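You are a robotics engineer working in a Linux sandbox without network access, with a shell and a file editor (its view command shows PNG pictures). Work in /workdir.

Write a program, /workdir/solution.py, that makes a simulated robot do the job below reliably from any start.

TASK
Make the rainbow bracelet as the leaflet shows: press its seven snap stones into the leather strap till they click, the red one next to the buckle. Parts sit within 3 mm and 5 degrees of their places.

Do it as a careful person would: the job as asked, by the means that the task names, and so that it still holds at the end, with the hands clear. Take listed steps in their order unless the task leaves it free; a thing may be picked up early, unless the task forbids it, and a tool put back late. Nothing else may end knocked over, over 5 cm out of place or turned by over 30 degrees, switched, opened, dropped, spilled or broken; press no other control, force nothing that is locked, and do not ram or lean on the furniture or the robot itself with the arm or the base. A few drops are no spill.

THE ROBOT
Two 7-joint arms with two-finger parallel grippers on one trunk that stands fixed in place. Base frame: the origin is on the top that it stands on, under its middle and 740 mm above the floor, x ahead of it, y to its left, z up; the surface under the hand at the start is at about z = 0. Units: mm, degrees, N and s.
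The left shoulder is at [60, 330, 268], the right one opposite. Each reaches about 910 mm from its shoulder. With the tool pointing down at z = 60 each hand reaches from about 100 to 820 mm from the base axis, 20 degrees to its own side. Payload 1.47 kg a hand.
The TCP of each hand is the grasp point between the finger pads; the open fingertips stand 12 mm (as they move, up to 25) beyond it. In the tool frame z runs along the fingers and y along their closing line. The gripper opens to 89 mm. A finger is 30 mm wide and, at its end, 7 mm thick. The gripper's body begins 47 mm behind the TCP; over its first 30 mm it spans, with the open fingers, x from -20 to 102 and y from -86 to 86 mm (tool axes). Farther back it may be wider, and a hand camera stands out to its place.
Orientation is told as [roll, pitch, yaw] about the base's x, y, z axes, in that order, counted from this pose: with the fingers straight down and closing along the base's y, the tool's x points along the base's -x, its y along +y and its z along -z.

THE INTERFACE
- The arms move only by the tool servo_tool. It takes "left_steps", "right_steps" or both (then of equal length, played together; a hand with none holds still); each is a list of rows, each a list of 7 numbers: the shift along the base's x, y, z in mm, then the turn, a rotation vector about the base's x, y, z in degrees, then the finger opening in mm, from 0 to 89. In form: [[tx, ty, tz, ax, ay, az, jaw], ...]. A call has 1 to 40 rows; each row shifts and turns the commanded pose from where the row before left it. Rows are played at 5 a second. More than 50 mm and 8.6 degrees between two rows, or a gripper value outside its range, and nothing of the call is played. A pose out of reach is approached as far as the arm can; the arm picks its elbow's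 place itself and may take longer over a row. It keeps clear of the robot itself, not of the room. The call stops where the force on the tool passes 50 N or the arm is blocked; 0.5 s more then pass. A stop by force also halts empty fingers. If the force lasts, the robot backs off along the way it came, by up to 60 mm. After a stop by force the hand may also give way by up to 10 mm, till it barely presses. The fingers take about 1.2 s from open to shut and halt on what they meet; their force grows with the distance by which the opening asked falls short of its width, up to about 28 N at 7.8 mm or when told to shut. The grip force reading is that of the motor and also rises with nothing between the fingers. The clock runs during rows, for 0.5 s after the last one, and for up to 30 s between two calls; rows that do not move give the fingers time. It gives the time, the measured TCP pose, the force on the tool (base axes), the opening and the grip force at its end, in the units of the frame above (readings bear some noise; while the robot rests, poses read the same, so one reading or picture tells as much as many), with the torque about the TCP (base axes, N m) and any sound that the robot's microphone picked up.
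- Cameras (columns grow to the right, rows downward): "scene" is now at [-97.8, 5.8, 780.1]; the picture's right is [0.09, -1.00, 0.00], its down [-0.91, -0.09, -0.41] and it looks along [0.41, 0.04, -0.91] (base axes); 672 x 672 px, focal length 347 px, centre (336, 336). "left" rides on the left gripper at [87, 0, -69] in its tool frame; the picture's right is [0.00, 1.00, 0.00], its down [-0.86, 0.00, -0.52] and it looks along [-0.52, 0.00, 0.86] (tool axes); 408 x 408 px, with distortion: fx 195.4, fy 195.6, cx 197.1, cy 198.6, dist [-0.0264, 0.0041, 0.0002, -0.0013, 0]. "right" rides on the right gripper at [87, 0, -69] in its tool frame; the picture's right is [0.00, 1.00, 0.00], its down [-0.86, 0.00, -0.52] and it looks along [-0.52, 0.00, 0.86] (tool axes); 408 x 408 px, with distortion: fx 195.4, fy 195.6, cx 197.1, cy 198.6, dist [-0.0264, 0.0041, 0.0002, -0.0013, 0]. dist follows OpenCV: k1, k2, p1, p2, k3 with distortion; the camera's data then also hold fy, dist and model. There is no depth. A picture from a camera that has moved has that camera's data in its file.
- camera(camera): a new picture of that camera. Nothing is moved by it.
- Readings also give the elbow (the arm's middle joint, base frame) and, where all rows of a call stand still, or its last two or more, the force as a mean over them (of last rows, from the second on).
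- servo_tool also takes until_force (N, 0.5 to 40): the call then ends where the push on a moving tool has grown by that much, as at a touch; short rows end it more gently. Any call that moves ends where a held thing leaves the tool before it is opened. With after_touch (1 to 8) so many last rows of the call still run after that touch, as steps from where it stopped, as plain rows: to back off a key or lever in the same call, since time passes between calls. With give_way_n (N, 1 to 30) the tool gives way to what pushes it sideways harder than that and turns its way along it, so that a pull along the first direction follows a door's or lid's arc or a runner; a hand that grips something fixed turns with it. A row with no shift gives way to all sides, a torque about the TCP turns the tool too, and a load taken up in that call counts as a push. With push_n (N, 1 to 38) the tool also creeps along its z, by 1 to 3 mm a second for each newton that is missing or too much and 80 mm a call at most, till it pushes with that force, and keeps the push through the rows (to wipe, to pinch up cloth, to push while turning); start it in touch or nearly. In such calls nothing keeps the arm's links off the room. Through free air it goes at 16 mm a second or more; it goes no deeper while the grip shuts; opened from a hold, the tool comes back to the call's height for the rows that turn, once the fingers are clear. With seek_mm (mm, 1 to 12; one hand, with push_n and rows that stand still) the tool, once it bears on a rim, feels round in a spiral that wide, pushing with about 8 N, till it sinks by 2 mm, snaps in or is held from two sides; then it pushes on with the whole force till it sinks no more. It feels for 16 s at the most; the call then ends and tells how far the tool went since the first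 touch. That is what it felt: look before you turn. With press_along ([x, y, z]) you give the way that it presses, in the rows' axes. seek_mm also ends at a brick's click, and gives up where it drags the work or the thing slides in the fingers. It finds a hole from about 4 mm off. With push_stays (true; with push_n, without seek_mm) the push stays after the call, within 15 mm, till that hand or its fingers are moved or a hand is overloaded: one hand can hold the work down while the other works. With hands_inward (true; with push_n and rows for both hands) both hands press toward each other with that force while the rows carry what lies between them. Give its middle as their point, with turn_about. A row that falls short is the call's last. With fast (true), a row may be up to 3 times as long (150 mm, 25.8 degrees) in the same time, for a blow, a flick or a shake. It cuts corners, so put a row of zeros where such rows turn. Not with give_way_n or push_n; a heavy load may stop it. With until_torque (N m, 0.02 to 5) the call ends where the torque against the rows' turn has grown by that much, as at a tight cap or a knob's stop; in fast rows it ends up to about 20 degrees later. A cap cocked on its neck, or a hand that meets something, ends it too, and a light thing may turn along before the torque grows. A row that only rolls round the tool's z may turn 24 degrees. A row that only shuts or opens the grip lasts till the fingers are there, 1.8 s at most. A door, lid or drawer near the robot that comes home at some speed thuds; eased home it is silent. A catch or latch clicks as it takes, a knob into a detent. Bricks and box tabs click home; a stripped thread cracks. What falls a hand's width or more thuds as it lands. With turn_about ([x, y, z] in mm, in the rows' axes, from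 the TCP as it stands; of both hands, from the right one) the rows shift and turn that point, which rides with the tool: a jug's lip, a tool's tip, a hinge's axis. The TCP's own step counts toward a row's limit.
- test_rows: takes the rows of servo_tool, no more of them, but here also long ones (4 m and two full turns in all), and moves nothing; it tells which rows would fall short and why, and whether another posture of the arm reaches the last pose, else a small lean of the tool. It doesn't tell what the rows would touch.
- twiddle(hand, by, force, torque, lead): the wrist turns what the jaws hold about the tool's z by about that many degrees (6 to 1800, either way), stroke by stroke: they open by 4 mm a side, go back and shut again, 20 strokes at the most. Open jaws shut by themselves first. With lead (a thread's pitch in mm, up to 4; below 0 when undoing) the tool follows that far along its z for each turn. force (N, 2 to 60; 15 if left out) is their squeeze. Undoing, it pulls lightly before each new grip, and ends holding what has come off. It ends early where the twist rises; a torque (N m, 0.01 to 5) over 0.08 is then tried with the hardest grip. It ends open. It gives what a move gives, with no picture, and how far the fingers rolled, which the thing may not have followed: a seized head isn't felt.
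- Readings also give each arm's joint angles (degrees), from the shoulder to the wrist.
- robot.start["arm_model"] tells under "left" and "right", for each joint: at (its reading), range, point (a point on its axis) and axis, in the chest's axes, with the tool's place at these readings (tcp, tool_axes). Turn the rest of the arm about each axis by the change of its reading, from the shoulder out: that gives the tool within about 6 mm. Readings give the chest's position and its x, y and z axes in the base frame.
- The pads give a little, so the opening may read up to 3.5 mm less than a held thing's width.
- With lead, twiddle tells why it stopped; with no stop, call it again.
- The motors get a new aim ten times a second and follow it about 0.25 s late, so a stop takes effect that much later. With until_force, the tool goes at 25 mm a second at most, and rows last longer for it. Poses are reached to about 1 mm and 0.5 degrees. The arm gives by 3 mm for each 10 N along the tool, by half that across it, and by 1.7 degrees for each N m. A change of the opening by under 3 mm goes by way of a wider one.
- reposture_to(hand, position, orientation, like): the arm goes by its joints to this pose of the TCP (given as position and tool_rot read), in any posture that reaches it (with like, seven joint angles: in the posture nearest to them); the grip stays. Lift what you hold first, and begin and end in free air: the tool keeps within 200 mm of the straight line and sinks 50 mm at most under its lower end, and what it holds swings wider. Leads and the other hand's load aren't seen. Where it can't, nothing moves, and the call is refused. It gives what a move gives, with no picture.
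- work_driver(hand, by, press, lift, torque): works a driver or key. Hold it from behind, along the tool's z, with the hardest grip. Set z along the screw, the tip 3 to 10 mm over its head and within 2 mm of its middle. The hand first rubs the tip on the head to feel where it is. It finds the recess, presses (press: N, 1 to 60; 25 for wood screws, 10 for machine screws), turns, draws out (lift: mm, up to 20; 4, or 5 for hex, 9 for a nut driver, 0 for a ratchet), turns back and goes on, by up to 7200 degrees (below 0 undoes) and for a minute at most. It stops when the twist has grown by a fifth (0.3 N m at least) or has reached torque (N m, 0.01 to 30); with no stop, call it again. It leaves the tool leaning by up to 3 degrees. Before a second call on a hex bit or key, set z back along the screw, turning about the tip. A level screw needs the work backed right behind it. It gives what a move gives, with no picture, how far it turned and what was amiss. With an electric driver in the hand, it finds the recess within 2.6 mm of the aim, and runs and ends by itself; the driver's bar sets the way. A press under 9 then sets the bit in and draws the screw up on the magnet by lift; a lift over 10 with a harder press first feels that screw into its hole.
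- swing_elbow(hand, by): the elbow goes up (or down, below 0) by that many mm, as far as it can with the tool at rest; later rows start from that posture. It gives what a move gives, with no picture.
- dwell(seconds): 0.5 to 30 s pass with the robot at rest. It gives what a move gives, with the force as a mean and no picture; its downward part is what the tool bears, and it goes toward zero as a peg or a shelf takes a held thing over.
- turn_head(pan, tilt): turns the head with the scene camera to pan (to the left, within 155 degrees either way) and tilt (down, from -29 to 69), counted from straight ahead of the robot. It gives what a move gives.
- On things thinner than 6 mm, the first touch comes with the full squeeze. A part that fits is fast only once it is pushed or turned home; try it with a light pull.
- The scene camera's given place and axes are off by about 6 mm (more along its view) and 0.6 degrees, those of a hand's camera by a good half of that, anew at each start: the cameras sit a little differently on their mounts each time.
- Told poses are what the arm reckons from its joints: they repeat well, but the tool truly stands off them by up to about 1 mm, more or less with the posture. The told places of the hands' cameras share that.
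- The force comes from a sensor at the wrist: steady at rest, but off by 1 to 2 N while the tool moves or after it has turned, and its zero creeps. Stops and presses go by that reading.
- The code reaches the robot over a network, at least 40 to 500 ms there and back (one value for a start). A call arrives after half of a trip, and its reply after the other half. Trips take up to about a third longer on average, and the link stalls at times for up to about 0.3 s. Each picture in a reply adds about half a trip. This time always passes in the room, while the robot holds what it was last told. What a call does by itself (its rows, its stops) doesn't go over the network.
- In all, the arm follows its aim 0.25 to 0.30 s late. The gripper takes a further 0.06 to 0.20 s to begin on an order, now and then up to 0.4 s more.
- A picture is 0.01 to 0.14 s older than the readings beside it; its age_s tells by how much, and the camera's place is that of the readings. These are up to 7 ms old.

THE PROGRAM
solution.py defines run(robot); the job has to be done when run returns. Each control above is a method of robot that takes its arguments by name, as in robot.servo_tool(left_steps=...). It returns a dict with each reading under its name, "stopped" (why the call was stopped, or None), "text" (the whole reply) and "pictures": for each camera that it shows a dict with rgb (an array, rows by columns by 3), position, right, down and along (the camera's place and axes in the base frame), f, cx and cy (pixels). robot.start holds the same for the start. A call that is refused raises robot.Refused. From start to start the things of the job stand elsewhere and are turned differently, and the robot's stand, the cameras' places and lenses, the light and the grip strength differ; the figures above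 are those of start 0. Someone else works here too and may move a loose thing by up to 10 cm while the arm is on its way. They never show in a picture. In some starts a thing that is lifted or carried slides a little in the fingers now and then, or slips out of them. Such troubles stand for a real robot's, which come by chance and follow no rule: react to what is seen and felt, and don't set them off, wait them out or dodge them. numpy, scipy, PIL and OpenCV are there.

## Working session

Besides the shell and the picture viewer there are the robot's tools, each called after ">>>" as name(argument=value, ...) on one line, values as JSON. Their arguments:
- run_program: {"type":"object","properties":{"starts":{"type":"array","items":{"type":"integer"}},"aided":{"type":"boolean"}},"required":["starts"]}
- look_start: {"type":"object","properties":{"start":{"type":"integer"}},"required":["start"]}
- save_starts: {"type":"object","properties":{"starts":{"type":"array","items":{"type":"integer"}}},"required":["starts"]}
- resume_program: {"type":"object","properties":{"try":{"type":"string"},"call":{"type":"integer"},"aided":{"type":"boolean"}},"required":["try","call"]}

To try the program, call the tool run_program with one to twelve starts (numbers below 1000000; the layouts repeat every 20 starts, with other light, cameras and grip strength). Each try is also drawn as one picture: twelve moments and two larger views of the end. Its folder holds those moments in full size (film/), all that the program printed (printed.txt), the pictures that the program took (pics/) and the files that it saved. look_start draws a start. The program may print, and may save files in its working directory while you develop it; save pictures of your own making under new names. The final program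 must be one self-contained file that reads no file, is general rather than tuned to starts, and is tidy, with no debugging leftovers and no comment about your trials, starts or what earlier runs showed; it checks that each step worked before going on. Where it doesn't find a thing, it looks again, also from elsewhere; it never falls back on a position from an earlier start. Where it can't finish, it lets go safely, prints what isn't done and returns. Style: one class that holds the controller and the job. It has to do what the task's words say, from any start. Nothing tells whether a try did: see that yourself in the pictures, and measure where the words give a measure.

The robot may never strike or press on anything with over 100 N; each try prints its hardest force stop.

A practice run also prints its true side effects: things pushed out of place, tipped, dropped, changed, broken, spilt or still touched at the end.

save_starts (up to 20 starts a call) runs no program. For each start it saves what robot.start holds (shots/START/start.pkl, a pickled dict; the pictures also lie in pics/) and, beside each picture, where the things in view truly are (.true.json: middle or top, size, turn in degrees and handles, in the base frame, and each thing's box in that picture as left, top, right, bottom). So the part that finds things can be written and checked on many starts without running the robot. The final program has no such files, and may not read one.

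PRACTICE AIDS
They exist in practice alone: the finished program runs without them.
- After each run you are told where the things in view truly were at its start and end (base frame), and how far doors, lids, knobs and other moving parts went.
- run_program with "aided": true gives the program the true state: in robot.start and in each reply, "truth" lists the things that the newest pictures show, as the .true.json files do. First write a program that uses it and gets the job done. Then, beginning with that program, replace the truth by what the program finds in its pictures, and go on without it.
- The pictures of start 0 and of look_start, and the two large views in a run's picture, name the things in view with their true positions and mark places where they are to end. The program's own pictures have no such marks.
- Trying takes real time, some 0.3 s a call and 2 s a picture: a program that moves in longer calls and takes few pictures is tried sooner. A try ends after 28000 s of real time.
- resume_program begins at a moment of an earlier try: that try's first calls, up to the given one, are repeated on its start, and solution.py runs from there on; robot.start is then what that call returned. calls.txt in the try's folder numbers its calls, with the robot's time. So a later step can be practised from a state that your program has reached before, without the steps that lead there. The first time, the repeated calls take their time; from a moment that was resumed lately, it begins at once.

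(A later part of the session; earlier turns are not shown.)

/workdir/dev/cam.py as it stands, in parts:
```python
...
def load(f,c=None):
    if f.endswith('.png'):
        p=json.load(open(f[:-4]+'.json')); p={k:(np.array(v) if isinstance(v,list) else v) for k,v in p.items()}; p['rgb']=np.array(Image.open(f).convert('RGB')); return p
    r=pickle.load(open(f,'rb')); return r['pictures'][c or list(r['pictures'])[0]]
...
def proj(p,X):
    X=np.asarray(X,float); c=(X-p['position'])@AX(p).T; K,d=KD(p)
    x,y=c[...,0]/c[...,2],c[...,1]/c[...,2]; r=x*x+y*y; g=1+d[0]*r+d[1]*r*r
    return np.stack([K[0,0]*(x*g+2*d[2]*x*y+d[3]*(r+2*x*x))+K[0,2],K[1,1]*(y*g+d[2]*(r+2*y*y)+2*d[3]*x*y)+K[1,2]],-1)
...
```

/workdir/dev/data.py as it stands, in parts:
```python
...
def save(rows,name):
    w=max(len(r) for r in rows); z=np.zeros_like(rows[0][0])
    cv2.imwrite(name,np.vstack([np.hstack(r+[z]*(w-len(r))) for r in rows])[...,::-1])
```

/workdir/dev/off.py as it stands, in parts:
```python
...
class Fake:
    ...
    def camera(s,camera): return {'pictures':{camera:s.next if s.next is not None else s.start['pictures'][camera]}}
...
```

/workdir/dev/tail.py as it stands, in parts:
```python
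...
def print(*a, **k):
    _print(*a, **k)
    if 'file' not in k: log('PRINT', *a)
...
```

```bash
cd /workdir; cat dev/off.py; cat > dev/t20.py <<'E'
import pickle,glob,numpy as np
from scipy.spatial.transform import Rotation as R
np.set_printoptions(suppress=True,precision=1,linewidth=200)
rows=[]
for f in sorted(glob.glob('runs/01[234]_*/meta.pkl')):
    for n,m in pickle.load(open(f,'rb')).items():
        s=m['state'];h=m['hand']
        p=np.array(s[h+'_position']);A=R.from_euler('xyz',s[h+'_tool_rot'],degrees=True).as_matrix()@np.diag([-1,1,-1.])
        sh=np.array([60,330 if h=='left' else -330,268.])
        rows.append((f.split('/')[1],n,h,p-sh,A[:,2],np.array(s[h+'_joint angles']),np.array(s[h+'_elbow'])-sh))
J=np.array([r[5] for r in rows]);print(len(J));print(np.percentile(J,[0,1,5,50,95,100],axis=0))
print('absJ2',np.percentile(abs(J[:,1]),[0,1,5,20]))
P=np.array([r[3] for r in rows]);Z=np.array([r[4] for r in rows])
W=P-250*Z; span=np.hypot(*W[:,:2].T); out=np.c_[W[:,:2]/span[:,None],0*span]
for i in np.argsort(J[:,5])[:25]: print(rows[i][:3],J[i],'span %.0f z %.0f outtilt %.0f'%(span[i],W[i,2],np.degrees(np.arcsin(Z[i]@out[i]))))
pickle.dump(rows,open('dev/joints.pkl','wb'))
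E
python dev/t20.py
```

```text
import sys,glob,types,time
sys.path.insert(0,'/workdir/dev')
from cam import *
src=''.join(open(f).read() for f in sorted(glob.glob('/workdir/src/[a-y]_*.py')))
open('/workdir/dev/sol.py','w').write(src)
import sol
from sol import *
np.set_printoptions(suppress=True,precision=2,linewidth=200)
class Fake:
    def __init__(s,start): s.start=start; s.next=None
    def camera(s,camera): return {'pictures':{camera:s.next if s.next is not None else s.start['pictures'][camera]}}
def maker(s):
    return BraceletMaker(Fake(pickle.load(open(f'/workdir/shots/{s}/start.pkl','rb'))))
def view(m,p,c):
    m.robot.next=p; v=m._look(c); m.robot.next=None; return v
1653
[[-170.7  -97.1 -152.4   20.3  -82.8   13.6 -173.9]
 [-135.2  -74.3 -102.7   88.2  -75.5   24.3 -148.5]
 [ -87.1  -50.8  -69.5  104.   -55.8   33.6 -119.4]
 [  20.   -11.    32.4  149.4    0.7   44.2   -8.8]
 [ 123.    54.4  129.2  173.6   49.2   87.   118.6]
 [ 175.8  106.8  159.9  180.    92.7  123.4  175.7]]
absJ2 [ 0.1  0.7  3.1 10.4]
('014_start23', 84, 'left') [ 23.9 -18.4  57.9 161.3  -0.7  13.6  47.8] span 306 z 55 outtilt 14
('013_start15', 222, 'right') [-11.2 -42.1  92.8 160.   27.4  16.6  59.8] span 312 z 14 outtilt 6
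('012_start6', 182, 'left') [  14.8  -13.3   -7.5  170.9   -4.8   22.1 -108.5] span 262 z 13 outtilt 0
('012_start17', 45, 'right') [ 28.3  -6.9  29.5 163.8   8.3  22.2 -25.7] span 298 z 13 outtilt 0
('012_start7', 261, 'right') [ 45.6 -11.6  -1.6 169.4  -1.4  22.3 120.5] span 270 z 13 outtilt -0
('012_start6', 45, 'right') [ 36.4  -6.   15.7 163.4   4.1  22.4  33.5] span 301 z 13 outtilt 0
('012_start8', 289, 'left') [  41.3  -13.1  -20.2  170.2  -11.1   22.4 -117.5] span 265 z 13 outtilt 0
('012_start14', 262, 'right') [  10.9   -7.9   18.6  165.2    6.1   22.5 -125.8] span 291 z 13 outtilt -0
('012_start8', 240, 'right') [119.6 -10.8 -59.7 154.5 -10.9  22.6 -20.6] span 341 z 58 outtilt 9
('012_start17', 125, 'left') [ 38.6  -6.1  26.4 163.1   7.8  22.7  57.8] span 302 z 13 outtilt -0
('012_start14', 50, 'right') [ 26.9  -9.7  32.4 165.9  12.3  22.8 115.2] span 286 z 13 outtilt -0
('012_start8', 178, 'left') [  26.2   -3.7  -13.5  160.8   -2.6   22.8 -119.6] span 314 z 13 outtilt 0
('012_start14', 134, 'left') [  54.8   -1.    -9.7  157.8   -0.8   23.4 -126.3] span 330 z 13 outtilt -0
('012_start29', 180, 'left') [-27.8 -18.7  14.  175.2  11.1  23.6  58.5] span 239 z 13 outtilt -0
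('014_start24', 315, 'left') [ -1.6  -6.6  13.5 153.6   6.1  23.6 -63.7] span 344 z 66 outtilt 9
('012_start8', 47, 'right') [ 18.4 -14.7  34.3 169.9  21.   23.7 107. ] span 264 z 13 outtilt 0
('012_start29', 43, 'right') [   2.    -7.2   63.7  160.4   16.4   24.1 -129.2] span 314 z 12 outtilt -0
('012_start10', 183, 'left') [-18.4  -1.6  51.7 156.6   3.   24.4 -52.5] span 335 z 17 outtilt 0
('012_start14', 206, 'left') [ 32.9   4.1 -25.3 151.8   4.3  24.5 -78.3] span 359 z 12 outtilt 0
('012_start14', 322, 'left') [ 88.6  -7.4 -67.2 159.  -16.   25.  -76. ] span 321 z 16 outtilt -0
('012_start6', 287, 'left') [ -6.7 -16.4  42.3 169.8  26.7  25.   91.9] span 262 z 13 outtilt -0
('013_start19', 229, 'left') [ 34.4 -18.8  24.7 168.2 -65.7  25.1 121.4] span 246 z 13 outtilt 8
('012_start10', 117, 'right') [  74.7    5.   -12.1  150.1    2.2   25.1 -119.4] span 368 z 13 outtilt 0
('013_start17', 80, 'left') [  26.7  -10.7   17.6  157.1   -8.7   26.4 -128.3] span 327 z 64 outtilt 7
('012_start10', 45, 'right') [ 27.5 -26.1  30.  178.8  29.   26.9  81.2] span 216 z 13 outtilt 0
```

```bash
cd /workdir; cat > dev/t21.py <<'E'
import glob,re,sys,numpy as np
n=0
for f in sorted(glob.glob(sys.argv[1])):
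    for l in open(f):
        m=re.search(r" F (\[.*?\]) gap",l)
        if m and 'until_force' not in l:
            n+=1;F=np.array(eval(m.group(1)))
            if np.linalg.norm(F)>2.5: print(f.split('/')[1],l.strip()[:200])
print(n)
E
python dev/t21.py 'runs/01[1234]_*/log.txt' | tail -40; grep -n -E "PRINT|ATTEMPT|PLAN|MEASURE" runs/014_start27/log.txt | cut -c1-220 | head -70
```

```text
014_start23 #331 t465.2 r 10r [ 21.4 119.7  -9.2]  p [267.4, -25.8, 75.1] [0.2, 0.0, 180.0] F [-3.5, -2.7, 2.6] gap 26.8
014_start23 #335 t471.1 r 8r [  22.  -248.7   -0.8]  p [290.6, -274.2, 73.9] [0.1, 0.1, -170.1] F [-3.1, -2.8, 2.7] gap 26.8
014_start23 #341 t477.0 r 10r [-39.1 127.1  11.8]  p [251.4, -147.5, 86.3] [0.1, -0.2, -97.6] F [-4.4, -1.8, 2.2] gap 26.8
014_start23 #488 t601.6 r 30r [-84.1 -79.9  11.5]  p [137.5, 151.0, 86.2] [0.2, 0.1, -0.2] F [-4.9, 1.8, -1.1] gap 26.8
014_start23 #496 t614.1 r 12r [ -58.7 -167.     0.7]  p [77.7, -15.2, 81.1] [-0.3, -0.2, -60.3] F [2.6, -0.8, 0.1] gap 20.0
014_start23 #536 t671.3 r 20r [-38.   -2.3  23.3]  p [43.4, -21.5, 126.8] [0.0, -0.1, -159.7] F [2.4, -1.2, 0.5] gap 26.5
014_start23 #540 t675.9 r 9r [ 52.5  57.7 -53. ]  p [96.6, 36.2, 73.8] [0.3, 0.2, -160.3] F [2.7, -1.2, 0.1] gap 26.5
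014_start23 #544 t680.4 r 9r [ 138.7 -197.7    0.2]  p [235.3, -161.0, 73.5] [-0.3, 0.0, -129.8] F [2.3, -1.2, 0.2] gap 26.5
014_start23 #552 t686.1 r 8r [-102.2   79.9   11.5]  p [133.1, -81.7, 85.3] [0.1, 0.2, 179.8] F [3.0, -1.2, 0.5] gap 26.5
014_start23 #578 t730.1 l 15r [-167.9 -356.3 -265.6]  p [132.1, 44.9, 73.1] [-0.2, 0.4, -179.9] F [0.8, 2.8, 0.0] gap 26.8
014_start23 #582 t734.9 l 10r [   0.8 -250.8    0.7]  p [134.0, -205.8, 74.1] [0.1, -0.4, -179.9] F [0.8, 3.2, 0.2] gap 26.8
014_start23 #590 t740.3 l 6r [ 11.3 123.4  11.3]  p [144.4, -82.0, 85.4] [0.1, 0.0, 179.6] F [0.8, 3.2, -0.2] gap 26.8
014_start24 #326 t412.9 l 8r [-32.3  45.  -12.5]  p [412.4, 294.6, 68.4] [-0.1, 60.1, 104.8] F [0.0, -0.7, -2.6] gap 20.0
014_start24 #333 t424.0 l 9r [-116.8  -42.1   -9. ]  p [293.5, 252.0, 74.1] [-0.5, 0.0, 100.0] F [0.7, 1.1, 3.0] gap 26.8
014_start24 #337 t427.8 l 7r [185.7 129.9   0. ]  p [479.0, 382.6, 73.9] [0.1, 0.0, 150.1] F [0.7, 1.4, 3.0] gap 26.8
014_start24 #343 t431.8 l 6r [-66.9 -98.1  11.8]  p [411.7, 283.5, 85.7] [0.2, -0.4, 104.9] F [0.8, 1.0, 2.7] gap 26.8
014_start27 #6 t14.9 r 23r [ -55.9 -105.8   -0.1]  p [301.3, -400.3, 339.7] [0.1, -0.1, -179.9] F [4.8, 5.4, -3.5] gap 26.9
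014_start27 #25 t49.2 r 17r [-206.3  440.  -218. ]  p [94.3, 38.9, 122.4] [-0.2, 0.2, 179.6] F [4.7, 4.9, -3.6] gap 26.9
014_start27 #29 t55.3 r 14r [ 29.3 -34.2  -0.8]  p [123.4, 5.2, 121.7] [0.1, 0.3, -99.8] F [3.5, 4.0, -2.8] gap 26.9
014_start27 #33 t63.2 r 23r [ 0.5 68.7  0.1]  p [124.4, 74.4, 121.9] [0.1, -0.1, 99.9] F [3.3, 4.1, -2.8] gap 26.9
014_start27 #37 t70.2 r 9r [ 104.8 -234.5  -47.9]  p [229.4, -159.8, 73.3] [-0.1, -0.3, 100.0] F [3.3, 4.1, -2.8] gap 26.9
014_start27 #41 t75.7 r 13r [-123.4  103.1    0.7]  p [105.8, -57.4, 74.8] [0.2, 0.5, -180.0] F [4.6, 5.3, -3.5] gap 26.9
014_start27 #47 t82.0 r 15r [   2.3 -110.2    9.7]  p [108.2, -166.7, 83.8] [0.0, -10.3, -105.1] F [4.0, 4.5, -2.4] gap 26.9
014_start27 #226 t333.6 r 16r [ -88.2 -178.8   -0.3]  p [122.5, 39.3, 81.2] [-0.1, 0.1, -90.3] F [-1.5, -1.8, 1.0] gap 25.0
014_start27 #258 t374.4 r 26r [-40.   64.2  21.5]  p [65.3, -7.6, 94.9] [-11.0, -10.5, -59.4] F [-1.6, -2.1, 2.4] gap 26.9
014_start27 #261 t380.3 r 4r [ 0.  0. 10.]  p [64.5, -7.3, 105.1] [-11.1, -10.3, -59.4] F [-1.8, -1.8, 2.3] gap 26.9
014_start27 #1027 t1031.7 r 17r [133.4  -8.4 -13.6]  p [172.5, 177.3, 75.2] [0.0, -0.1, -50.2] F [-2.4, -2.6, 2.0] gap 26.9
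014_start27 #1031 t1036.8 r 13r [  -0.6 -161.7   -1.1]  p [172.0, 15.3, 73.6] [0.2, 0.0, 50.3] F [-6.2, -6.8, 4.7] gap 26.9
014_start27 #1035 t1040.8 r 7r [158.   74.4 116.3]  p [330.5, 89.8, 189.5] [-0.1, 0.3, 0.2] F [-4.1, -4.9, 2.9] gap 26.9
014_start27 #1064 t1078.8 r 22r [-20.7   2.1   0.4]  p [186.9, -149.1, 65.1] [0.1, 0.0, -10.0] F [-3.9, -4.3, 3.1] gap 26.9
014_start27 #1067 t1084.4 r 4r [ 0.   0.  15.3]  p [187.4, -149.3, 80.9] [0.1, 0.0, -10.1] F [-3.8, -4.1, 3.1] gap 26.9
014_start27 #1069 t1087.1 r 8r [ 42.1 245.6 -15.5]  p [230.0, 96.7, 65.5] [-0.1, 0.1, -9.7] F [-3.6, -4.4, 3.0] gap 26.9
014_start27 #1073 t1091.2 r 8r [ -22.2 -248.2   -0.4]  p [206.7, -151.2, 65.2] [0.2, -0.3, -0.3] F [-4.0, -4.7, 3.5] gap 26.9
014_start27 #1159 t1227.5 r 22r [-21.6   2.6  -0.2]  p [187.4, -149.5, 65.3] [0.4, -0.1, -10.0] F [-4.0, -4.3, 3.2] gap 26.9
014_start27 #1162 t1233.0 r 4r [ 0.   0.  15.3]  p [187.2, -149.8, 80.7] [0.4, -0.1, -10.2] F [-3.6, -4.5, 2.6] gap 26.9
014_start27 #1164 t1235.6 r 8r [ 42.8 245.9 -15.3]  p [230.2, 97.1, 65.9] [-0.4, -0.1, -10.1] F [-3.9, -4.4, 3.4] gap 26.9
014_start27 #1168 t1239.7 r 8r [ -21.7 -248.2   -0.3]  p [207.9, -152.1, 65.7] [0.1, 0.1, 0.3] F [-4.1, -4.9, 3.3] gap 26.9
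014_start27 #1272 t1379.2 r 10r [106.  -62.3  11.9]  p [188.1, 24.4, 86.1] [-0.2, -0.1, 179.9] F [1.8, 1.7, -1.0] gap 26.9
014_start27 #1311 t1430.5 r 15r [ 177.3 -364.1  236.5]  p [299.9, -400.4, 340.3] [-0.4, 0.0, 179.9] F [1.3, 1.8, -1.2] gap 26.9
5762
26:ATTEMPT red
33:MEASURE red right at [ 106.  -181.8   12. ] [ 105.  -180.5    9.2] [0. 0. 0.] 0 [3.7 3.2] TRUE [107.0, -180.0, 8.0] tilt 0
34:PLAN red right hold [-0.5  0.  21.7] -10 grip [ 106.1 -176.4   30.5   -9.7    2.6  254.9] set [123.  119.   48.2 -10.    0.  269.9] cost 34 True cpu 0.1
45:PRINT Setting the red stone: INJECTED drop at [ 150.3 -110.9   80.2]
49:ATTEMPT red
59:MEASURE red left at [ 149.3 -115.1   12. ] [ 141.  -179.     9.2] [0. 0. 0.] 0 [4.7 4.4] TRUE [142.0, -179.0, 8.0] tilt 0
60:PLAN red left hold [ 0.   0.  21.4] 0 grip [ 141.  -179.    30.6    0.     0.    97.6] set [124.6 114.5  48.3   0.    0.   97.6] cost 0 True cpu 0.2
80:ATTEMPT orange
91:MEASURE orange left at [334.1  29.3  12. ] [332.5  27.8  10.1] [ 1.3 35.9  0. ] 36 [3.4 7.7 6.6] TRUE [333.0, 28.0, 9.0] tilt 34
92:PLAN orange left hold [-6.5  0.  21.7] -10 grip [336.2  27.6  32.4   1.   25.9  -2.1] set [ 309.9 -175.    29.5    0.   -10.     0. ] cost 33 False cpu 0.9
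97:PRINT Setting the orange stone: stopped in row 8 (left hand): the force on the tool changed by as much as was asked; the commanded pose now lies on the row's line, as far along as the tool got
99:ATTEMPT orange
110:MEASURE orange left at [333.   27.7  12. ] [332.5  27.8  10.1] [ 0.9 36.4  0. ] 36 [8.  6.  5.7] TRUE [333.0, 28.0, 9.0] tilt 34
111:PLAN orange left hold [-0.9  0.  22.1] -20 grip [337.9  27.7  31.6   0.4  16.4  -1.4] set [ 311.6 -175.    29.7    0.   -20.     0. ] cost 48 False cpu 1.0
120:PRINT INJECTED aim orange -3.1
126:ATTEMPT orange
134:MEASURE orange right at [ 316.3 -174.7   12. ] [ 318.  -175.9    9.2] [0. 0. 0.] 0 [5.3 9.6] TRUE [318.0, -175.0, 8.0] tilt 0
135:PLAN orange right hold [ 0.   0.  21.4] 0 grip [ 318.  -175.9   30.6    0.     0.   269.9] set [123.   89.7  48.3   0.    0.  269.9] cost 10 True cpu 0.2
156:ATTEMPT yellow
167:MEASURE yellow right at [251.7  39.   20. ] [251.7  38.8  13.2] [0. 0. 0.] 0 [ 9.  22.3] TRUE [251.0, 40.0, 12.0] tilt 0
168:PLAN yellow right hold [ 0.   0.  21.4] 0 grip [251.7  38.8  34.6   0.    0.  269.9] set [122.9  64.7  48.3   0.    0.  269.9] cost 10 True cpu 0.2
193:ATTEMPT green
200:MEASURE green right at [211.  217.5  12. ] [211.4 219.2   9.2] [0. 0. 0.] 0 [3.8 3. ] TRUE [212.0, 219.0, 8.0] tilt 0
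201:PLAN green right hold [ 0.   0.  21.4] 0 grip [211.4 219.2  30.6   0.    0.  157.4] set [122.9  39.7  48.3   0.    0.  269.9] cost 10 True cpu 0.2
214:PRINT Setting the green stone: INJECTED drop at [122.6  39.7  81.4]
218:ATTEMPT green
223:MEASURE green right at [122.4  39.7  29. ] NONE TRUE [187.0, 55.0, 8.0] tilt 180
243:MEASURE green right at [167.7  35.7  12. ] [168.2  36.4   7.7] [-91.5 116.4   0. ] 148 [2.5 3.6] TRUE [187.0, 55.0, 8.0] tilt 180
244:PRINT Setting the green stone: no grip reaches it
246:ATTEMPT green
256:MEASURE green left at [169.6  37.5   4.8] NONE TRUE [187.0, 55.0, 8.0] tilt 180
265:MEASURE green left at [247.1  91.1  13.2] NONE TRUE [187.0, 55.0, 8.0] tilt 180
270:MEASURE green left at [296.   92.5  13.2] NONE TRUE [187.0, 55.0, 8.0] tilt 180
275:MEASURE green left at [299.4 -11.6  13.2] NONE TRUE [187.0, 55.0, 8.0] tilt 180
284:MEASURE green left at [137.7 122.   26. ] NONE TRUE [187.0, 55.0, 8.0] tilt 180
293:MEASURE green left at [130.3  42.9  26. ] NONE TRUE [187.0, 55.0, 8.0] tilt 180
298:MEASURE green left at [130.1  18.3  26. ] NONE TRUE [187.0, 55.0, 8.0] tilt 180
303:MEASURE green left at [129.9  -6.2  26. ] NONE TRUE [187.0, 55.0, 8.0] tilt 180
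308:MEASURE green left at [139.1  91.2  26. ] NONE TRUE [187.0, 55.0, 8.0] tilt 180
313:MEASURE green left at [248.5  -8.3  20. ] NONE TRUE [187.0, 55.0, 8.0] tilt 180
322:MEASURE green left at [138.3 106.3  26. ] NONE TRUE [187.0, 55.0, 8.0] tilt 180
331:MEASURE green left at [149.7 -36.6  26. ] NONE TRUE [187.0, 55.0, 8.0] tilt 180
340:MEASURE green left at [229.1  96.1  12. ] NONE TRUE [187.0, 55.0, 8.0] tilt 180
345:MEASURE green left at [146.1 141.   26. ] NONE TRUE [187.0, 55.0, 8.0] tilt 180
350:MEASURE green left at [70.3 81.4 12. ] NONE TRUE [187.0, 55.0, 8.0] tilt 180
359:MEASURE green left at [65.3 28.8 12. ] NONE TRUE [187.0, 55.0, 8.0] tilt 180
372:MEASURE green left at [229.   43.1  12. ] NONE TRUE [187.0, 55.0, 8.0] tilt 180
377:MEASURE green left at [231.9  -8.2  12. ] NONE TRUE [187.0, 55.0, 8.0] tilt 180
477:PRINT Setting the green stone: it is nowhere to be seen
479:ATTEMPT green
488:MEASURE green left at [247.   91.1  13.2] NONE TRUE [187.0, 55.0, 8.0] tilt 180
493:MEASURE green left at [295.9  92.5  13.2] NONE TRUE [187.0, 55.0, 8.0] tilt 180
498:MEASURE green left at [299.9 -10.8  13.2] NONE TRUE [187.0, 55.0, 8.0] tilt 180
507:MEASURE green left at [137.7 122.   26. ] NONE TRUE [187.0, 55.0, 8.0] tilt 180
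512:MEASURE green left at [232.5 165.7  12. ] NONE TRUE [187.0, 55.0, 8.0] tilt 180
521:MEASURE green left at [129.9  38.   26. ] NONE TRUE [187.0, 55.0, 8.0] tilt 180
526:MEASURE green left at [130.2  13.6  26. ] NONE TRUE [187.0, 55.0, 8.0] tilt 180
531:MEASURE green left at [130.3 -11.   26. ] NONE TRUE [187.0, 55.0, 8.0] tilt 180
540:MEASURE green left at [152.4 170.4  26. ] NONE TRUE [187.0, 55.0, 8.0] tilt 180
550:MEASURE green right at [210.6 -21.6  12. ] NONE TRUE [187.0, 55.0, 8.0] tilt 180
555:MEASURE green right at [207.2 -79.2  12. ] NONE TRUE [187.0, 55.0, 8.0] tilt 180
650:MEASURE green right at [230.8 -13.7  12. ] NONE TRUE [187.0, 55.0, 8.0] tilt 180
755:PRINT Setting the green stone: it is nowhere to be seen
757:ATTEMPT teal
764:MEASURE teal left at [ 254.  -141.7   12. ] [ 252.7 -142.     9.2] [0. 0. 0.] 0 [4.2 4.7] TRUE [253.0, -142.0, 8.0] tilt 0
765:PLAN teal left hold [ 0.   0.  21.4] 0 grip [ 252.7 -142.    30.6    0.     0.   112.6] set [124.7  14.5  48.3   0.    0.  112.6] cost 1 True cpu 0.2
776:PRINT Setting the teal stone: INJECTED drop at [124.8  14.7  81.3]
780:ATTEMPT teal
785:MEASURE teal left at [124.6  13.7  29. ] NONE TRUE [208.0, -25.0, 8.0] tilt 180
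794:MEASURE teal left at [246.9  91.2  13.2] NONE TRUE [208.0, -25.0, 8.0] tilt 180
```

```bash
cd /workdir; sed -n '86,99p;111,126p;218,262p' runs/014_start27/log.txt | cut -c1-260; grep -A1 STOCK runs/014_start27/log.txt | cut -c1-300 | sed -n 4,5p;  grep -n -E "PRINT|PLAN|MEASURE" runs/014_start27/log.txt | awk -F: '$1>790' | grep -v NONE | cut -c1-220 | head -8
```

```text
  fit [332.8  28.   10. ] 35 [4.1 5.4] [160.8 159.7]
  #101 t160.0 l 20r [  42.4 -242.7    0. ]  p [333.5, -94.9, 73.6] [0.0, -0.4, 180.0] F [0.1, 0.0, -0.2] gap 26.9  
  #103 camera {'camera': 'left'} 
  fit [332.3  27.6  10.5] 36 [3.5 6.2 4.9] [159.4 158.8 254.3]
  fit [332.5  27.8  10.1] 36 [3.4 7.7 6.6] [159.4 158.8 254.3]
MEASURE orange left at [334.1  29.3  12. ] [332.5  27.8  10.1] [ 1.3 35.9  0. ] 36 [3.4 7.7 6.6] TRUE [333.0, 28.0, 9.0] tilt 34
PLAN orange left hold [-6.5  0.  21.7] -10 grip [336.2  27.6  32.4   1.   25.9  -2.1] set [ 309.9 -175.    29.5    0.   -10.     0. ] cost 33 False cpu 0.9
  #107 t170.1 l 30r [ 26.8 121.3   8.1]  p [359.4, 27.0, 82.4] [-0.1, 26.1, -2.2] F [-0.6, -0.7, 0.1] gap 26.9  
  #109 camera {'camera': 'left'} 
  fit [332.1  27.8  10.1] 36 [1.3] [274.9]
  #110 t174.0 l 8r [-16.9   0.1 -35.6] {'until_force': 6.0} p [347.3, 27.7, 57.2] [0.1, 25.7, -2.0] F [-1.1, 0.4, 0.3] gap 26.9  STOP stopped in row 8 (left hand): the force on the tool changed by as much as was asked; the commanded pose now lies on the row's 
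PRINT Setting the orange stone: stopped in row 8 (left hand): the force on the tool changed by as much as was asked; the commanded pose now lies on the row's line, as far along as the tool got
  #111 t175.5 l 4r [ 0.   0.  21.1]  p [347.8, 27.6, 78.1] [0.0, 25.8, -2.0] F [0.0, 0.2, -0.2] gap 26.9  
ATTEMPT orange
PLAN orange left hold [-0.9  0.  22.1] -20 grip [337.9  27.7  31.6   0.4  16.4  -1.4] set [ 311.6 -175.    29.7    0.   -20.     0. ] cost 48 False cpu 1.0
  #127 t198.7 l 29r [  20.8 -126.4   10.3]  p [351.9, 26.0, 84.1] [-0.2, 16.5, -1.4] F [-0.1, 0.2, 0.0] gap 26.9  
  #129 camera {'camera': 'left'} 
  fit [332.   27.8  10.1] 36 [1.7] [259.2]
  #130 t202.9 l 8r [-10.3   1.5 -38.5] {'until_force': 6.0} p [341.7, 27.7, 46.1] [-0.2, 16.4, -1.3] F [-0.1, 0.2, 0.0] gap 26.9  
  #131 t204.4 l 4r [ -4.3  -0.  -14.5] {'until_force': 6.0} p [337.5, 27.6, 31.9] [0.1, 16.5, -1.4] F [0.0, 0.0, -0.1] gap 26.9  
  #132 t205.7 l 1r [0. 0. 0.]  p [337.4, 27.7, 31.8] [0.1, 16.5, -1.4] F [0.0, 0.0, -0.1] gap 19.5  
  #133 t207.3 l 4r [ 0.  0. 48.]  p [337.1, 27.5, 80.2] [0.1, 16.5, -1.4] F [0.2, 0.0, 0.0] gap 19.5  
HELD orange [-0.9 -0.  22.3]
PRINT INJECTED aim orange -3.1
  #135 t209.5 l 6r [ -28.6 -202.5   -0.9]  p [309.7, -175.8, 79.0] [0.1, -20.2, -0.1] F [0.6, 0.1, -0.1] gap 19.5  
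  #136 t212.0 l 9r [ -1.2   0.8 -41.2] {'until_force': 6.0} p [308.0, -174.7, 37.4] [0.2, -19.7, -0.1] F [0.1, -0.1, 0.1] gap 19.5  
  #137 t214.9 l 18r [  0.   0. -18.] {'until_force': 3.0} p [307.8, -174.8, 29.1] [0.2, -19.7, -0.1] F [0.1, 0.3, 0.2] gap 19.5  STOP stopped in row 10 (left hand): the force on the tool changed by as much as was asked; the commanded pose now lies on the row's
  #138 t216.3 l 1r [0. 0. 0.]  p [307.8, -174.8, 29.0] [0.2, -19.7, -0.1] F [0.0, 0.2, -0.2] gap 26.9  
  #139 t217.8 l 4r [ 0.  0. 55.]  p [307.5, -174.1, 84.5] [0.2, -19.7, -0.1] F [0.2, 0.0, -0.1] gap 26.9  
ATTEMPT orange
ATTEMPT green
  #232 t342.2 r 5r [124.6  -0.1 -56. ]  p [247.8, 40.0, 90.4] [-0.1, -0.3, -89.7] F [-1.1, -1.5, 0.9] gap 26.9  
  #234 camera {'camera': 'right'} 
  #236 t347.1 r 12r [-103.7 -123.1    0.6]  p [144.4, -83.4, 91.0] [-0.2, 0.4, -170.1] F [0.2, -0.1, 0.1] gap 26.9  
  #238 camera {'camera': 'right'} 
MEASURE green right at [122.4  39.7  29. ] NONE TRUE [187.0, 55.0, 8.0] tilt 180
  #240 t352.8 r 15r [ 155.9 -316.5  249. ]  p [299.6, -400.8, 341.1] [0.3, 0.0, -179.8] F [0.0, -0.1, -0.2] gap 26.9  
  #241 camera {'camera': 'scene'} 
STOCK [122.9  39.7  -0.1] pad [274.9  40.9   2.5] leaf [array([377. ,  75. ,  -1.5])] bare 2110 
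    {'teal': array([ 252.4, -142.4,   12. ]), 'blue': array([246.3, 178.4,  12. ]), 'purple': array([188.7,  24.3,  12. ])} spares [array([247.3,  90.8,  13.2]), array([299.9, -11.1,  13.2]), array([296.1,  92.5,  13.2])]
  #242 test 2r right hand would fall short: row 2 (row 2: the arm would meet the robot's body; short by 89.0 mm and 0.0 degrees; another posture of the arm reaches the last pose)
  #244 t360.6 r 20r [-131.9  561.5 -267.1]  p [169.4, 161.3, 75.1] [-0.3, -0.1, 179.7] F [0.1, 0.3, 0.0] gap 26.9  
  #246 camera {'camera': 'right'} 
  #248 t365.5 r 9r [ -64.  -233.9   -0.7]  p [104.2, -73.0, 73.6] [0.0, 0.1, 150.2] F [0.3, 0.0, 0.5] gap 26.9  
  #250 camera {'camera': 'right'} 
  #251 test 5r right hand would fall short: row 5 (row 5: the arm would meet the robot's body; short by 27.0 mm and 0.0 degrees; no clear posture reaches the last pose from here)
  #252 test 5r right hand would fall short: row 5 (row 5: the arm would meet the robot's body; short by 27.0 mm and 0.0 degrees; no clear posture reaches the last pose from here)
  #253 test 5r right hand would fall short: row 5 (row 5: the arm would meet the robot's body; short by 25.0 mm and 0.0 degrees; no clear posture reaches the last pose from here)
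  #254 test 5r right hand would fall short: row 5 (row 5: the arm would meet the robot's body; short by 8.0 mm and 0.0 degrees; no clear posture reaches the last pose from here; it does
  #255 test 5r right hand would fall short: row 5 (row 5: the arm would meet the robot's body; short by 7.0 mm and 0.0 degrees; no clear posture reaches the last pose from here; it does
  #256 test 5r right hand would fall short: row 5 (row 5: the arm would meet the robot's body; short by 8.0 mm and 0.0 degrees; no clear posture reaches the last pose from here; it does
  #258 t374.4 r 26r [-40.   64.2  21.5]  p [65.3, -7.6, 94.9] [-11.0, -10.5, -59.4] F [-1.6, -2.1, 2.4] gap 26.9  
  #260 camera {'camera': 'right'} 
  fit [167.9  35.7   8. ] 148 [2.5 3.6] [6.4 5.6]
  fit [168.2  36.4   7.7] 148 [2.5 3.6] [6.4 5.6]
MEASURE green right at [167.7  35.7  12. ] [168.2  36.4   7.7] [-91.5 116.4   0. ] 148 [2.5 3.6] TRUE [187.0, 55.0, 8.0] tilt 180
PRINT Setting the green stone: no grip reaches it
  #261 t380.3 r 4r [ 0.  0. 10.]  p [64.5, -7.3, 105.1] [-11.1, -10.3, -59.4] F [-1.8, -1.8, 2.3] gap 26.9  
ATTEMPT green
  #263 t385.2 r 20r [ 235.5 -392.7  234.9]  p [299.8, -400.6, 339.7] [0.0, -0.3, -180.0] F [0.0, 0.1, -0.2] gap 26.9  
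  #265 t388.5 l 11r [ -88.1 -245.1 -271.8]  p [212.0, 155.3, 66.5] [-0.1, -0.2, 160.3] F [0.4, 0.1, -0.8] gap 26.9  
  #267 camera {'camera': 'left'} 
  #269 t393.0 l 9r [-104.8 -225.3    0.2]  p [107.7, -70.6, 67.2] [0.3, 0.2, 150.4] F [0.3, 0.2, -0.4] gap 26.9  
  #271 camera {'camera': 'left'} 
  #273 t400.5 l 21r [-46.6 170.4  -0.2]  p [61.4, 100.2, 66.7] [-0.3, 0.2, -120.1] F [0.1, -0.1, -0.5] gap 26.9  
  #275 camera {'camera': 'left'} 
  #277 t409.8 l 34r [  6.7 -17.9  22.8]  p [67.5, 82.5, 89.8] [11.8, -9.4, 58.9] F [0.1, 0.1, -0.6] gap 26.9  
  #279 camera {'camera': 'left'} 
MEASURE green left at [169.6  37.5   4.8] NONE TRUE [187.0, 55.0, 8.0] tilt 180
  #281 t416.4 l 20r [232.2 317.5 250.5]  p [299.9, 400.3, 339.2] [0.0, 0.0, -179.9] F [0.4, 0.1, -0.9] gap 26.9  
  #282 camera {'camera': 'scene'} 
STOCK [124.7  39.5   0.1] pad [274.9  40.9   2.5] leaf [array([377. ,  75. ,  -1.5]), array([ 379., -567.,    0.])] bare 3278 
    {'teal': array([ 253.1, -142.5,   12. ]), 'blue': array([246.3, 178.5,  12. ]), 'purple': array([188.7,  25.1,  12. ])} spares [array([247.1,  91.1,  13.2]), array([299.4, -11.6,  13.2]), array([296. ,  92.5,  13.2])]
  #284 t422.6 l 15r [ -52.8 -434.2 -264. ]  p [247.2, -34.1, 75.4] [-0.2, 0.0, 180.0] F [0.4, -0.2, -0.5] gap 26.9  
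  #286 camera {'camera': 'left'} 
STOCK [122.9  39.7  -0.1] pad [274.9  40.9   2.5] leaf [array([377. ,  75. ,  -1.5]), array([ 379. , -579. ,    0.8])] bare 2953 
    {'red': array([ 106. , -181.8,   12. ]), 'orange': array([334.1,  29.3,  12. ]), 'yellow': array([246.8,  39. ,  20. ]), 'green': array([208.6, 218.9,  12. ]), 'teal': array([ 253.1, -141.8,   12. ]), 'blue': array([246.3, 178.5,  12. ]), 'purple': array([187.4,  26.8,  12. ])} spares [array([24
856:MEASURE teal right at [206.3 -26.1  12. ] [207.8 -26.    6.8] [180.   0.   0.] 180 [1.8 5.7 2.1] TRUE [208.0, -25.0, 8.0] tilt 180
857:PRINT Setting the teal stone: no grip reaches it
870:MEASURE teal right at [207.8 -26.    3.4] [207.8 -26.8   6.8] [180.   0.   0.] 180 [4.3 6.  2.6] TRUE [208.0, -25.0, 8.0] tilt 180
871:PRINT Setting the teal stone: no grip reaches it
884:MEASURE teal right at [207.8 -26.8   3.4] [208.7 -28.    6.8] [180.   0.   0.] 180 [2.  2.4 2.4] TRUE [208.0, -25.0, 8.0] tilt 180
885:PRINT Setting the teal stone: no grip reaches it
899:MEASURE teal left at [208.7 -28.    3.4] [208.1 -25.6   6.8] [180.   0.   0.] 180 [3.4 1.8 1.5] TRUE [208.0, -25.0, 8.0] tilt 180
900:PRINT Setting the teal stone: no grip reaches it
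```

```bash
cd /workdir; cat > solution.py <<'E'
def show(tag, r):
    print(tag, r['left_position'], 'F', r['left_force'], r['left_torque'], 'J', r['left_joint angles'], (r['stopped'] or '')[:60])
def run(robot):
    show('start', robot.start)
    show('a', robot.servo_tool(left_steps=[[-0.43*4, 0, -0.9*4, 0, 0, 0, 27]]*5))
    for i in range(8):
        r = robot.servo_tool(left_steps=[[-0.43*2.5, 0, -0.9*2.5, 0, 0, 0, 27]]); show('down', r)
        if max(map(abs, r['left_force'])) > 9: break
    robot.camera(camera='left'); robot.camera(camera='right'); robot.camera(camera='scene')
E
```

```text
(no output)
```

>>> resume_program(try="014_start27", call=109, aided=true)

```text
start 27: the program ran to its end; ended at 182 s after 12 calls; force stops 0; side effects: rainbow leaflet is still touched; picture: runs/016_start27/film.png
truly, at the start (base frame, mm): red snap stone middle [107.0, -180.0, 8.0], turned 169.0 degrees; orange snap stone middle [333.0, 28.0, 9.0], turned 36.0 degrees; yellow snap stone middle [251.0, 40.0, 12.0], turned -88.0 degrees; green snap stone middle [212.0, 219.0, 8.0], turned 151.0 degrees; teal snap stone middle [253.0, -142.0, 8.0], turned -130.0 degrees; blue snap stone middle [249.0, 176.0, 9.0], turned 25.0 degrees; purple snap stone middle [189.0, 27.0, 8.0], turned -62.0 degrees; leaflet middle [471.0, 76.0, 133.0], turned -92.0 degrees; letter l punch middle [293.0, -368.0, 16.0], turned 90.0 degrees; star punch middle [293.0, -419.0, 16.0], turned -96.0 degrees; letter k punch middle [237.0, -368.0, 16.0], turned -90.0 degrees; letter v punch middle [237.0, -419.0, 16.0], turned 90.0 degrees; letter t punch middle [293.0, -470.0, 16.0], turned 0.0 degrees; leaflet middle [469.0, -560.0, 133.0], turned -90.0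 degrees; heart punch middle [237.0, -470.0, 16.0], turned -86.0 degrees; type tray middle [265.0, -470.0, 6.0], turned -90.0 degrees
truly, at the end (base frame, mm): red snap stone middle [125.0, 115.0, 26.0], turned 169.0 degrees; orange snap stone middle [333.0, 28.0, 9.0], turned 36.0 degrees; yellow snap stone middle [251.0, 40.0, 12.0], turned -88.0 degrees; green snap stone middle [212.0, 219.0, 8.0], turned 151.0 degrees; teal snap stone middle [253.0, -142.0, 8.0], turned -130.0 degrees; blue snap stone middle [249.0, 176.0, 9.0], turned 25.0 degrees; purple snap stone middle [189.0, 27.0, 8.0], turned -62.0 degrees; black snap stone middle [303.0, -8.0, 12.0], turned -88.0 degrees; snap display pad middle [276.0, 41.0, 4.0], turned -88.0 degrees; white snap stone middle [299.0, 92.0, 12.0], turned -88.0 degrees; pink snap stone middle [249.0, 90.0, 12.0], turned -88.0 degrees; leaflet middle [472.0, 76.0, 133.0], turned -92.0 degrees; star punch middle [293.0, -419.0, 16.0], turned -96.0 degrees; letter l punch middle [293.0, -368.0, 16.0], turned 90.0 degrees; letter v punch middle [237.0, -419.0, 16.0], turned 90.0 degrees; letter t punch middle [293.0, -470.0, 16.0], turned 0.0 degrees
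start [359.3, 27.3, 81.6] F [-0.7, -0.3, 0.2] [0.04, -0.1, -0.05] J [7.9, 22.6, 32.2, 117.1, 4.4, 64.4, -144.5] 
a [350.7, 27.5, 64.2] F [-1.2, -0.7, 1.0] [0.07, -0.2, -0.07] J [8.4, 23.5, 32.2, 119.4, 3.9, 61.1, -144.0] 
down [349.7, 27.8, 62.1] F [-1.2, -0.1, 0.4] [0.02, -0.14, -0.03] J [8.4, 23.6, 32.2, 119.6, 3.9, 60.8, -144.0] 
down [348.4, 27.5, 60.1] F [-1.2, -0.1, 0.8] [0.03, -0.17, -0.03] J [8.5, 23.8, 32.2, 119.9, 3.9, 60.3, -144.0] 
down [347.7, 27.3, 57.8] F [-1.7, 0.5, 2.1] [-0.02, -0.31, 0.02] J [8.5, 23.9, 32.1, 120.2, 3.8, 59.8, -143.9] 
down [346.6, 27.2, 56.2] F [-1.4, -0.2, 1.7] [0.02, -0.27, -0.03] J [8.6, 24.0, 32.1, 120.4, 3.8, 59.5, -143.8] 
down [345.6, 27.6, 54.1] F [-2.0, -0.9, 2.1] [0.07, -0.34, -0.1] J [8.7, 24.1, 32.1, 120.7, 3.6, 59.1, -143.8] 
down [343.7, 27.6, 51.4] F [-1.8, -0.5, 1.8] [0.07, -0.31, -0.06] J [8.8, 24.2, 32.1, 121.1, 3.6, 58.5, -143.7] 
down [342.9, 27.6, 49.1] F [-2.2, 0.2, 2.1] [0.03, -0.34, 0.0] J [8.8, 24.4, 32.1, 121.3, 3.6, 58.2, -143.7] 
down [342.2, 27.3, 47.4] F [-1.9, 0.1, 2.4] [0.02, -0.35, -0.01] J [8.9, 24.6, 32.1, 121.5, 3.5, 57.8, -143.6]
```

```bash
cd /workdir; ls runs/016_start27/pics | tail -8; cat dev/cam.py; cat dev/data.py; cat dev/t19.py
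```

```text
135_left.json
135_left.png
146_left.json
146_left.png
147_right.json
147_right.png
148_scene.json
148_scene.png
import numpy as np, cv2, pickle, json
from PIL import Image
def load(f,c=None):
    if f.endswith('.png'):
        p=json.load(open(f[:-4]+'.json')); p={k:(np.array(v) if isinstance(v,list) else v) for k,v in p.items()}; p['rgb']=np.array(Image.open(f).convert('RGB')); return p
    r=pickle.load(open(f,'rb')); return r['pictures'][c or list(r['pictures'])[0]]
def KD(p): return np.array([[p['f'],0,p['cx']],[0,p.get('fy',p['f']),p['cy']],[0,0,1.]]),np.array(p.get('dist',np.zeros(5)),float)
def AX(p): return np.array([p['right'],p['down'],p['along']],float)
def proj(p,X):
    X=np.asarray(X,float); c=(X-p['position'])@AX(p).T; K,d=KD(p)
    x,y=c[...,0]/c[...,2],c[...,1]/c[...,2]; r=x*x+y*y; g=1+d[0]*r+d[1]*r*r
    return np.stack([K[0,0]*(x*g+2*d[2]*x*y+d[3]*(r+2*x*x))+K[0,2],K[1,1]*(y*g+d[2]*(r+2*y*y)+2*d[3]*x*y)+K[1,2]],-1)
def ray(p,uv):
    K,d=KD(p); n=cv2.undistortPoints(np.asarray(uv,float).reshape(-1,1,2),K,d).reshape(-1,2)
    v=np.c_[n,np.ones(len(n))]@AX(p); return v/np.linalg.norm(v,axis=1)[:,None]
def onz(p,uv,z):
    v=ray(p,uv); return p['position']+v*((z-p['position'][2])/v[:,2])[:,None]
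def tri(obs):
    A=np.zeros((3,3));b=np.zeros(3)
    for p,uv in obs:
        v=ray(p,uv)[0];M=np.eye(3)-np.outer(v,v);A+=M;b+=M@p['position']
    X=np.linalg.solve(A,b); return X,[np.round(proj(p,X)-uv,1) for p,uv in obs]
def rect(p,xr,yr,z,s):
    xs=np.arange(xr[1],xr[0],-s);ys=np.arange(yr[1],yr[0],-s)
    X,Y=np.meshgrid(xs,ys,indexing='ij');uv=proj(p,np.stack([X,Y,0*X+z],-1)).astype(np.float32)
    return cv2.remap(p['rgb'],uv[...,0],uv[...,1],cv2.INTER_CUBIC)
def truth(s):
    T={}
    for c in ('scene','left','right'):
        for t in json.load(open(f'/workdir/shots/{s}/pics/000_{c}.true.json'))['things']: T.setdefault(t['name'],t if c=='scene' else {k:v for k,v in t.items() if k!='box'})
    return T
from off import *
import os,re
def cases(pattern):
    """(run, colour, truth, [(meta, file)]) for each measurement of a stone"""
    out=[]
    for d in sorted(glob.glob('/workdir/runs/'+pattern)):
        M=pickle.load(open(d+'/meta.pkl','rb')); files=sorted([f for f in glob.glob(d+'/pics/*.png') if '/000_' not in f],key=lambda f:int(f.split('/')[-1].split('_')[0]))
        F=dict(zip(sorted(M),files)); cur=None; last=[]
        for l in open(d+'/log.txt'):
            m=re.match(r'  #(\d+) camera',l)
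            if m: last.append(int(m[1]))
            if l.startswith('FIT'):
                _,c,n=l.split()[:3]
                if n=='2' or cur is None:
                    cur=Record(run=d.split('/')[-1],colour=c,truth=M[last[-1]]['T'].get(c),ns=last[-int(n):],M=M,F=F); out.append(cur)
                else: cur.ns.append(last[-1])
    return [c for c in out if all(n in c.F for n in c.ns)]
def setup(c,n):
    m=BraceletMaker(Fake({})); 
    for k,v in c.M[n].items(): setattr(m,k,v)
    f=c.F[n]; return m,view(m,load(f),f.split('_')[-1][:-4])
def datas(pattern='012_*'):
    out=[]
    for d in sorted(glob.glob('/workdir/runs/'+pattern)):
        M=pickle.load(open(d+'/meta.pkl','rb')); files=sorted([f for f in glob.glob(d+'/pics/*.png') if '/000_' not in f],key=lambda f:int(f.split('/')[-1].split('_')[0]))
        F=dict(zip(sorted(M),files)); cur=None
        for l in open(d+'/log.txt'):
            if l.startswith(('DROP','INHAND')): cur=None
            if l.startswith('DATA'):
                _,c,n=l.split()[:3]; n=int(n)
                if cur is None or cur.colour!=c: cur=Record(run=d.split('/')[-1],colour=c,ns=[],M=M,F=F); out.append(cur)
                cur.ns.append(n); cur.truth=M[n]['T'][c]
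        print(d,len(M),len(files))
    return [c for c in out if all(n in c.F for n in c.ns)]
def crop(m,v,p,r=17,size=140):
    px=m._project(v,np.array(p,float)); k=r*v.lens[0,0]/((np.array(p)-v.position)@v.axes[2])*1.15
    g=np.linspace(-k,k,size); X,Y=np.meshgrid(px[0]+g,px[1]+g)
    return np.clip(cv2.remap(v.rgb,X.astype('f'),Y.astype('f'),cv2.INTER_CUBIC)*130,0,255).astype('uint8')
def save(rows,name):
    w=max(len(r) for r in rows); z=np.zeros_like(rows[0][0])
    cv2.imwrite(name,np.vstack([np.hstack(r+[z]*(w-len(r))) for r in rows])[...,::-1])
from data import *
d='/workdir/runs/013_start15'
M=pickle.load(open(d+'/meta.pkl','rb')); files=sorted([f for f in glob.glob(d+'/pics/*.png') if '/000_' not in f])
c=Record(M=M,F=dict(zip(sorted(M),files))); r=[]
for n in sorted(M)[1:4]:
    m,v=setup(c,n); im=np.clip(v.rgb*130,0,255).astype('uint8'); r.append(im)
    o=m._match; sc=[]
    m._match=lambda *a,**k:(sc.append(o(*a,**k)[0]),o(*a,**k))[1]
    for dy in (-25,0,25,50): m._find_fittings(v,np.array([225,40+dy,0.]),10)
    print(m.board,sc)
save([r],'/tmp/a.png')
```

```bash
cd /workdir/dev; cat > t22.py <<'E'
from cam import *
out=[]
for f in ['147_right','148_scene']:
    p=load(f'/workdir/runs/016_start27/pics/{f}.png'); im=cv2.resize(p['rgb'],None,fx=3,fy=3,interpolation=cv2.INTER_CUBIC)
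    for sl,col in ((0.5,(255,0,0)),(0.58,(0,200,0)),(0.66,(0,0,255))):
        a=np.radians(-2); 
        P=np.array([[0,-210,0],[265*sl,-210,265],[265*sl,210,265],[0,210,0]])@np.array([[np.cos(a),np.sin(a),0],[-np.sin(a),np.cos(a),0],[0,0,1]])+[377,78,0]
        P=np.vstack([np.linspace(P[i],P[(i+1)%4],15) for i in range(4)])
        for u in proj(p,P): 
            if abs(u).max()<2000: cv2.circle(im,tuple(np.int32(u*3+1)),2,col,-1)
    out.append(im)
a=cv2.resize(out[0],(700,700)); b=out[1][400:1100,500:1300]
Image.fromarray(np.hstack([a,b])).save('/tmp/a.png')
E
python t22.py
```

```text
(no output)
```

View /tmp/a.png

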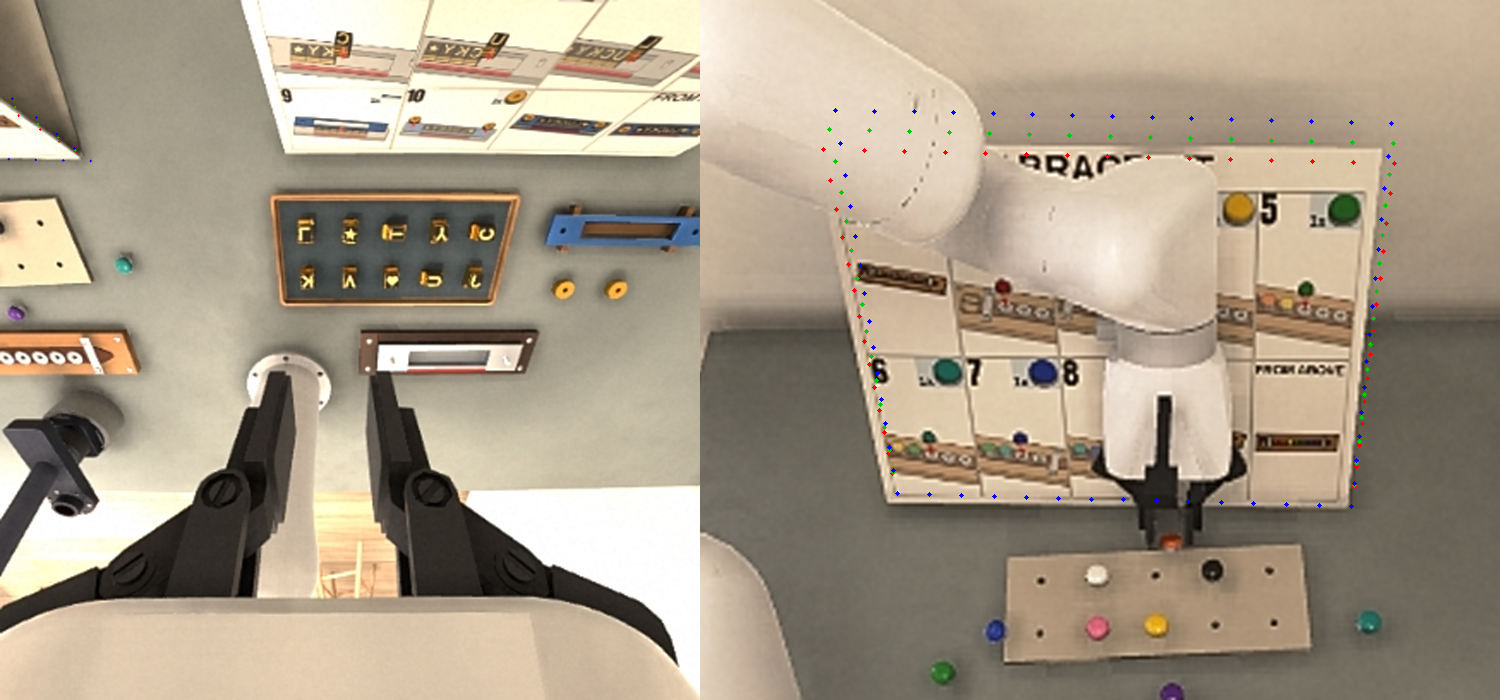

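```bash
cd /workdir; cat > dev/t23.py <<'E'
import glob,re,sys,pickle,numpy as np
from collections import Counter
for f in sorted(glob.glob(sys.argv[1])):
    c=Counter()
    for l in open(f+'/log.txt'):
        m=re.search(r"test \d+r (\w)\w+ hand.*?\(row \d+: (.*?)(;| \(1 is)",l)
        if m: c[m[1]+':'+m[2].replace('the arm would meet the ','').replace(' at its end','')]+=1
    M=pickle.load(open(f+'/meta.pkl','rb'))
    J=np.array([m['state'][m['hand']+'_joint angles'] for m in M.values()])
    print(f.split('/')[1],dict(c.most_common(5)),'maxJ1,3',abs(J[:,[0,2]]).max(0))
E
python dev/t23.py 'runs/01[34]_*'
```

```text
013_start10 {} maxJ1,3 [ 79.1 125.1]
013_start11 {} maxJ1,3 [65.3 85.7]
013_start12 {} maxJ1,3 [125.   78.5]
013_start14 {} maxJ1,3 [ 80.3 123.7]
013_start15 {} maxJ1,3 [ 40.1 105.8]
013_start16 {} maxJ1,3 [103.5 103.8]
013_start17 {'l:other arm': 6} maxJ1,3 [72.7 65.1]
013_start19 {} maxJ1,3 [ 68.7 112.5]
013_start5 {} maxJ1,3 [126.2 126.3]
013_start6 {} maxJ1,3 [ 78.6 129.8]
013_start8 {} maxJ1,3 [ 80.  122.6]
013_start9 {} maxJ1,3 [137.1 120.6]
014_start20 {"l:robot's body": 3} maxJ1,3 [112.8 120.9]
014_start21 {'r:other arm': 89, "l:robot's body": 45, "r:robot's body": 15, 'l:joint 1, 7': 6, 'l:joint 4, 7': 2} maxJ1,3 [161.6 159.9]
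014_start22 {} maxJ1,3 [144.7 152.2]
014_start23 {"r:robot's body": 65, 'r:other arm': 15, "l:robot's body": 10} maxJ1,3 [111.9 153.3]
014_start24 {} maxJ1,3 [ 91.  123.8]
014_start27 {'l:other arm': 198, 'r:other arm': 90, "r:robot's body": 13, "l:robot's body": 8} maxJ1,3 [175.5 152.4]
```

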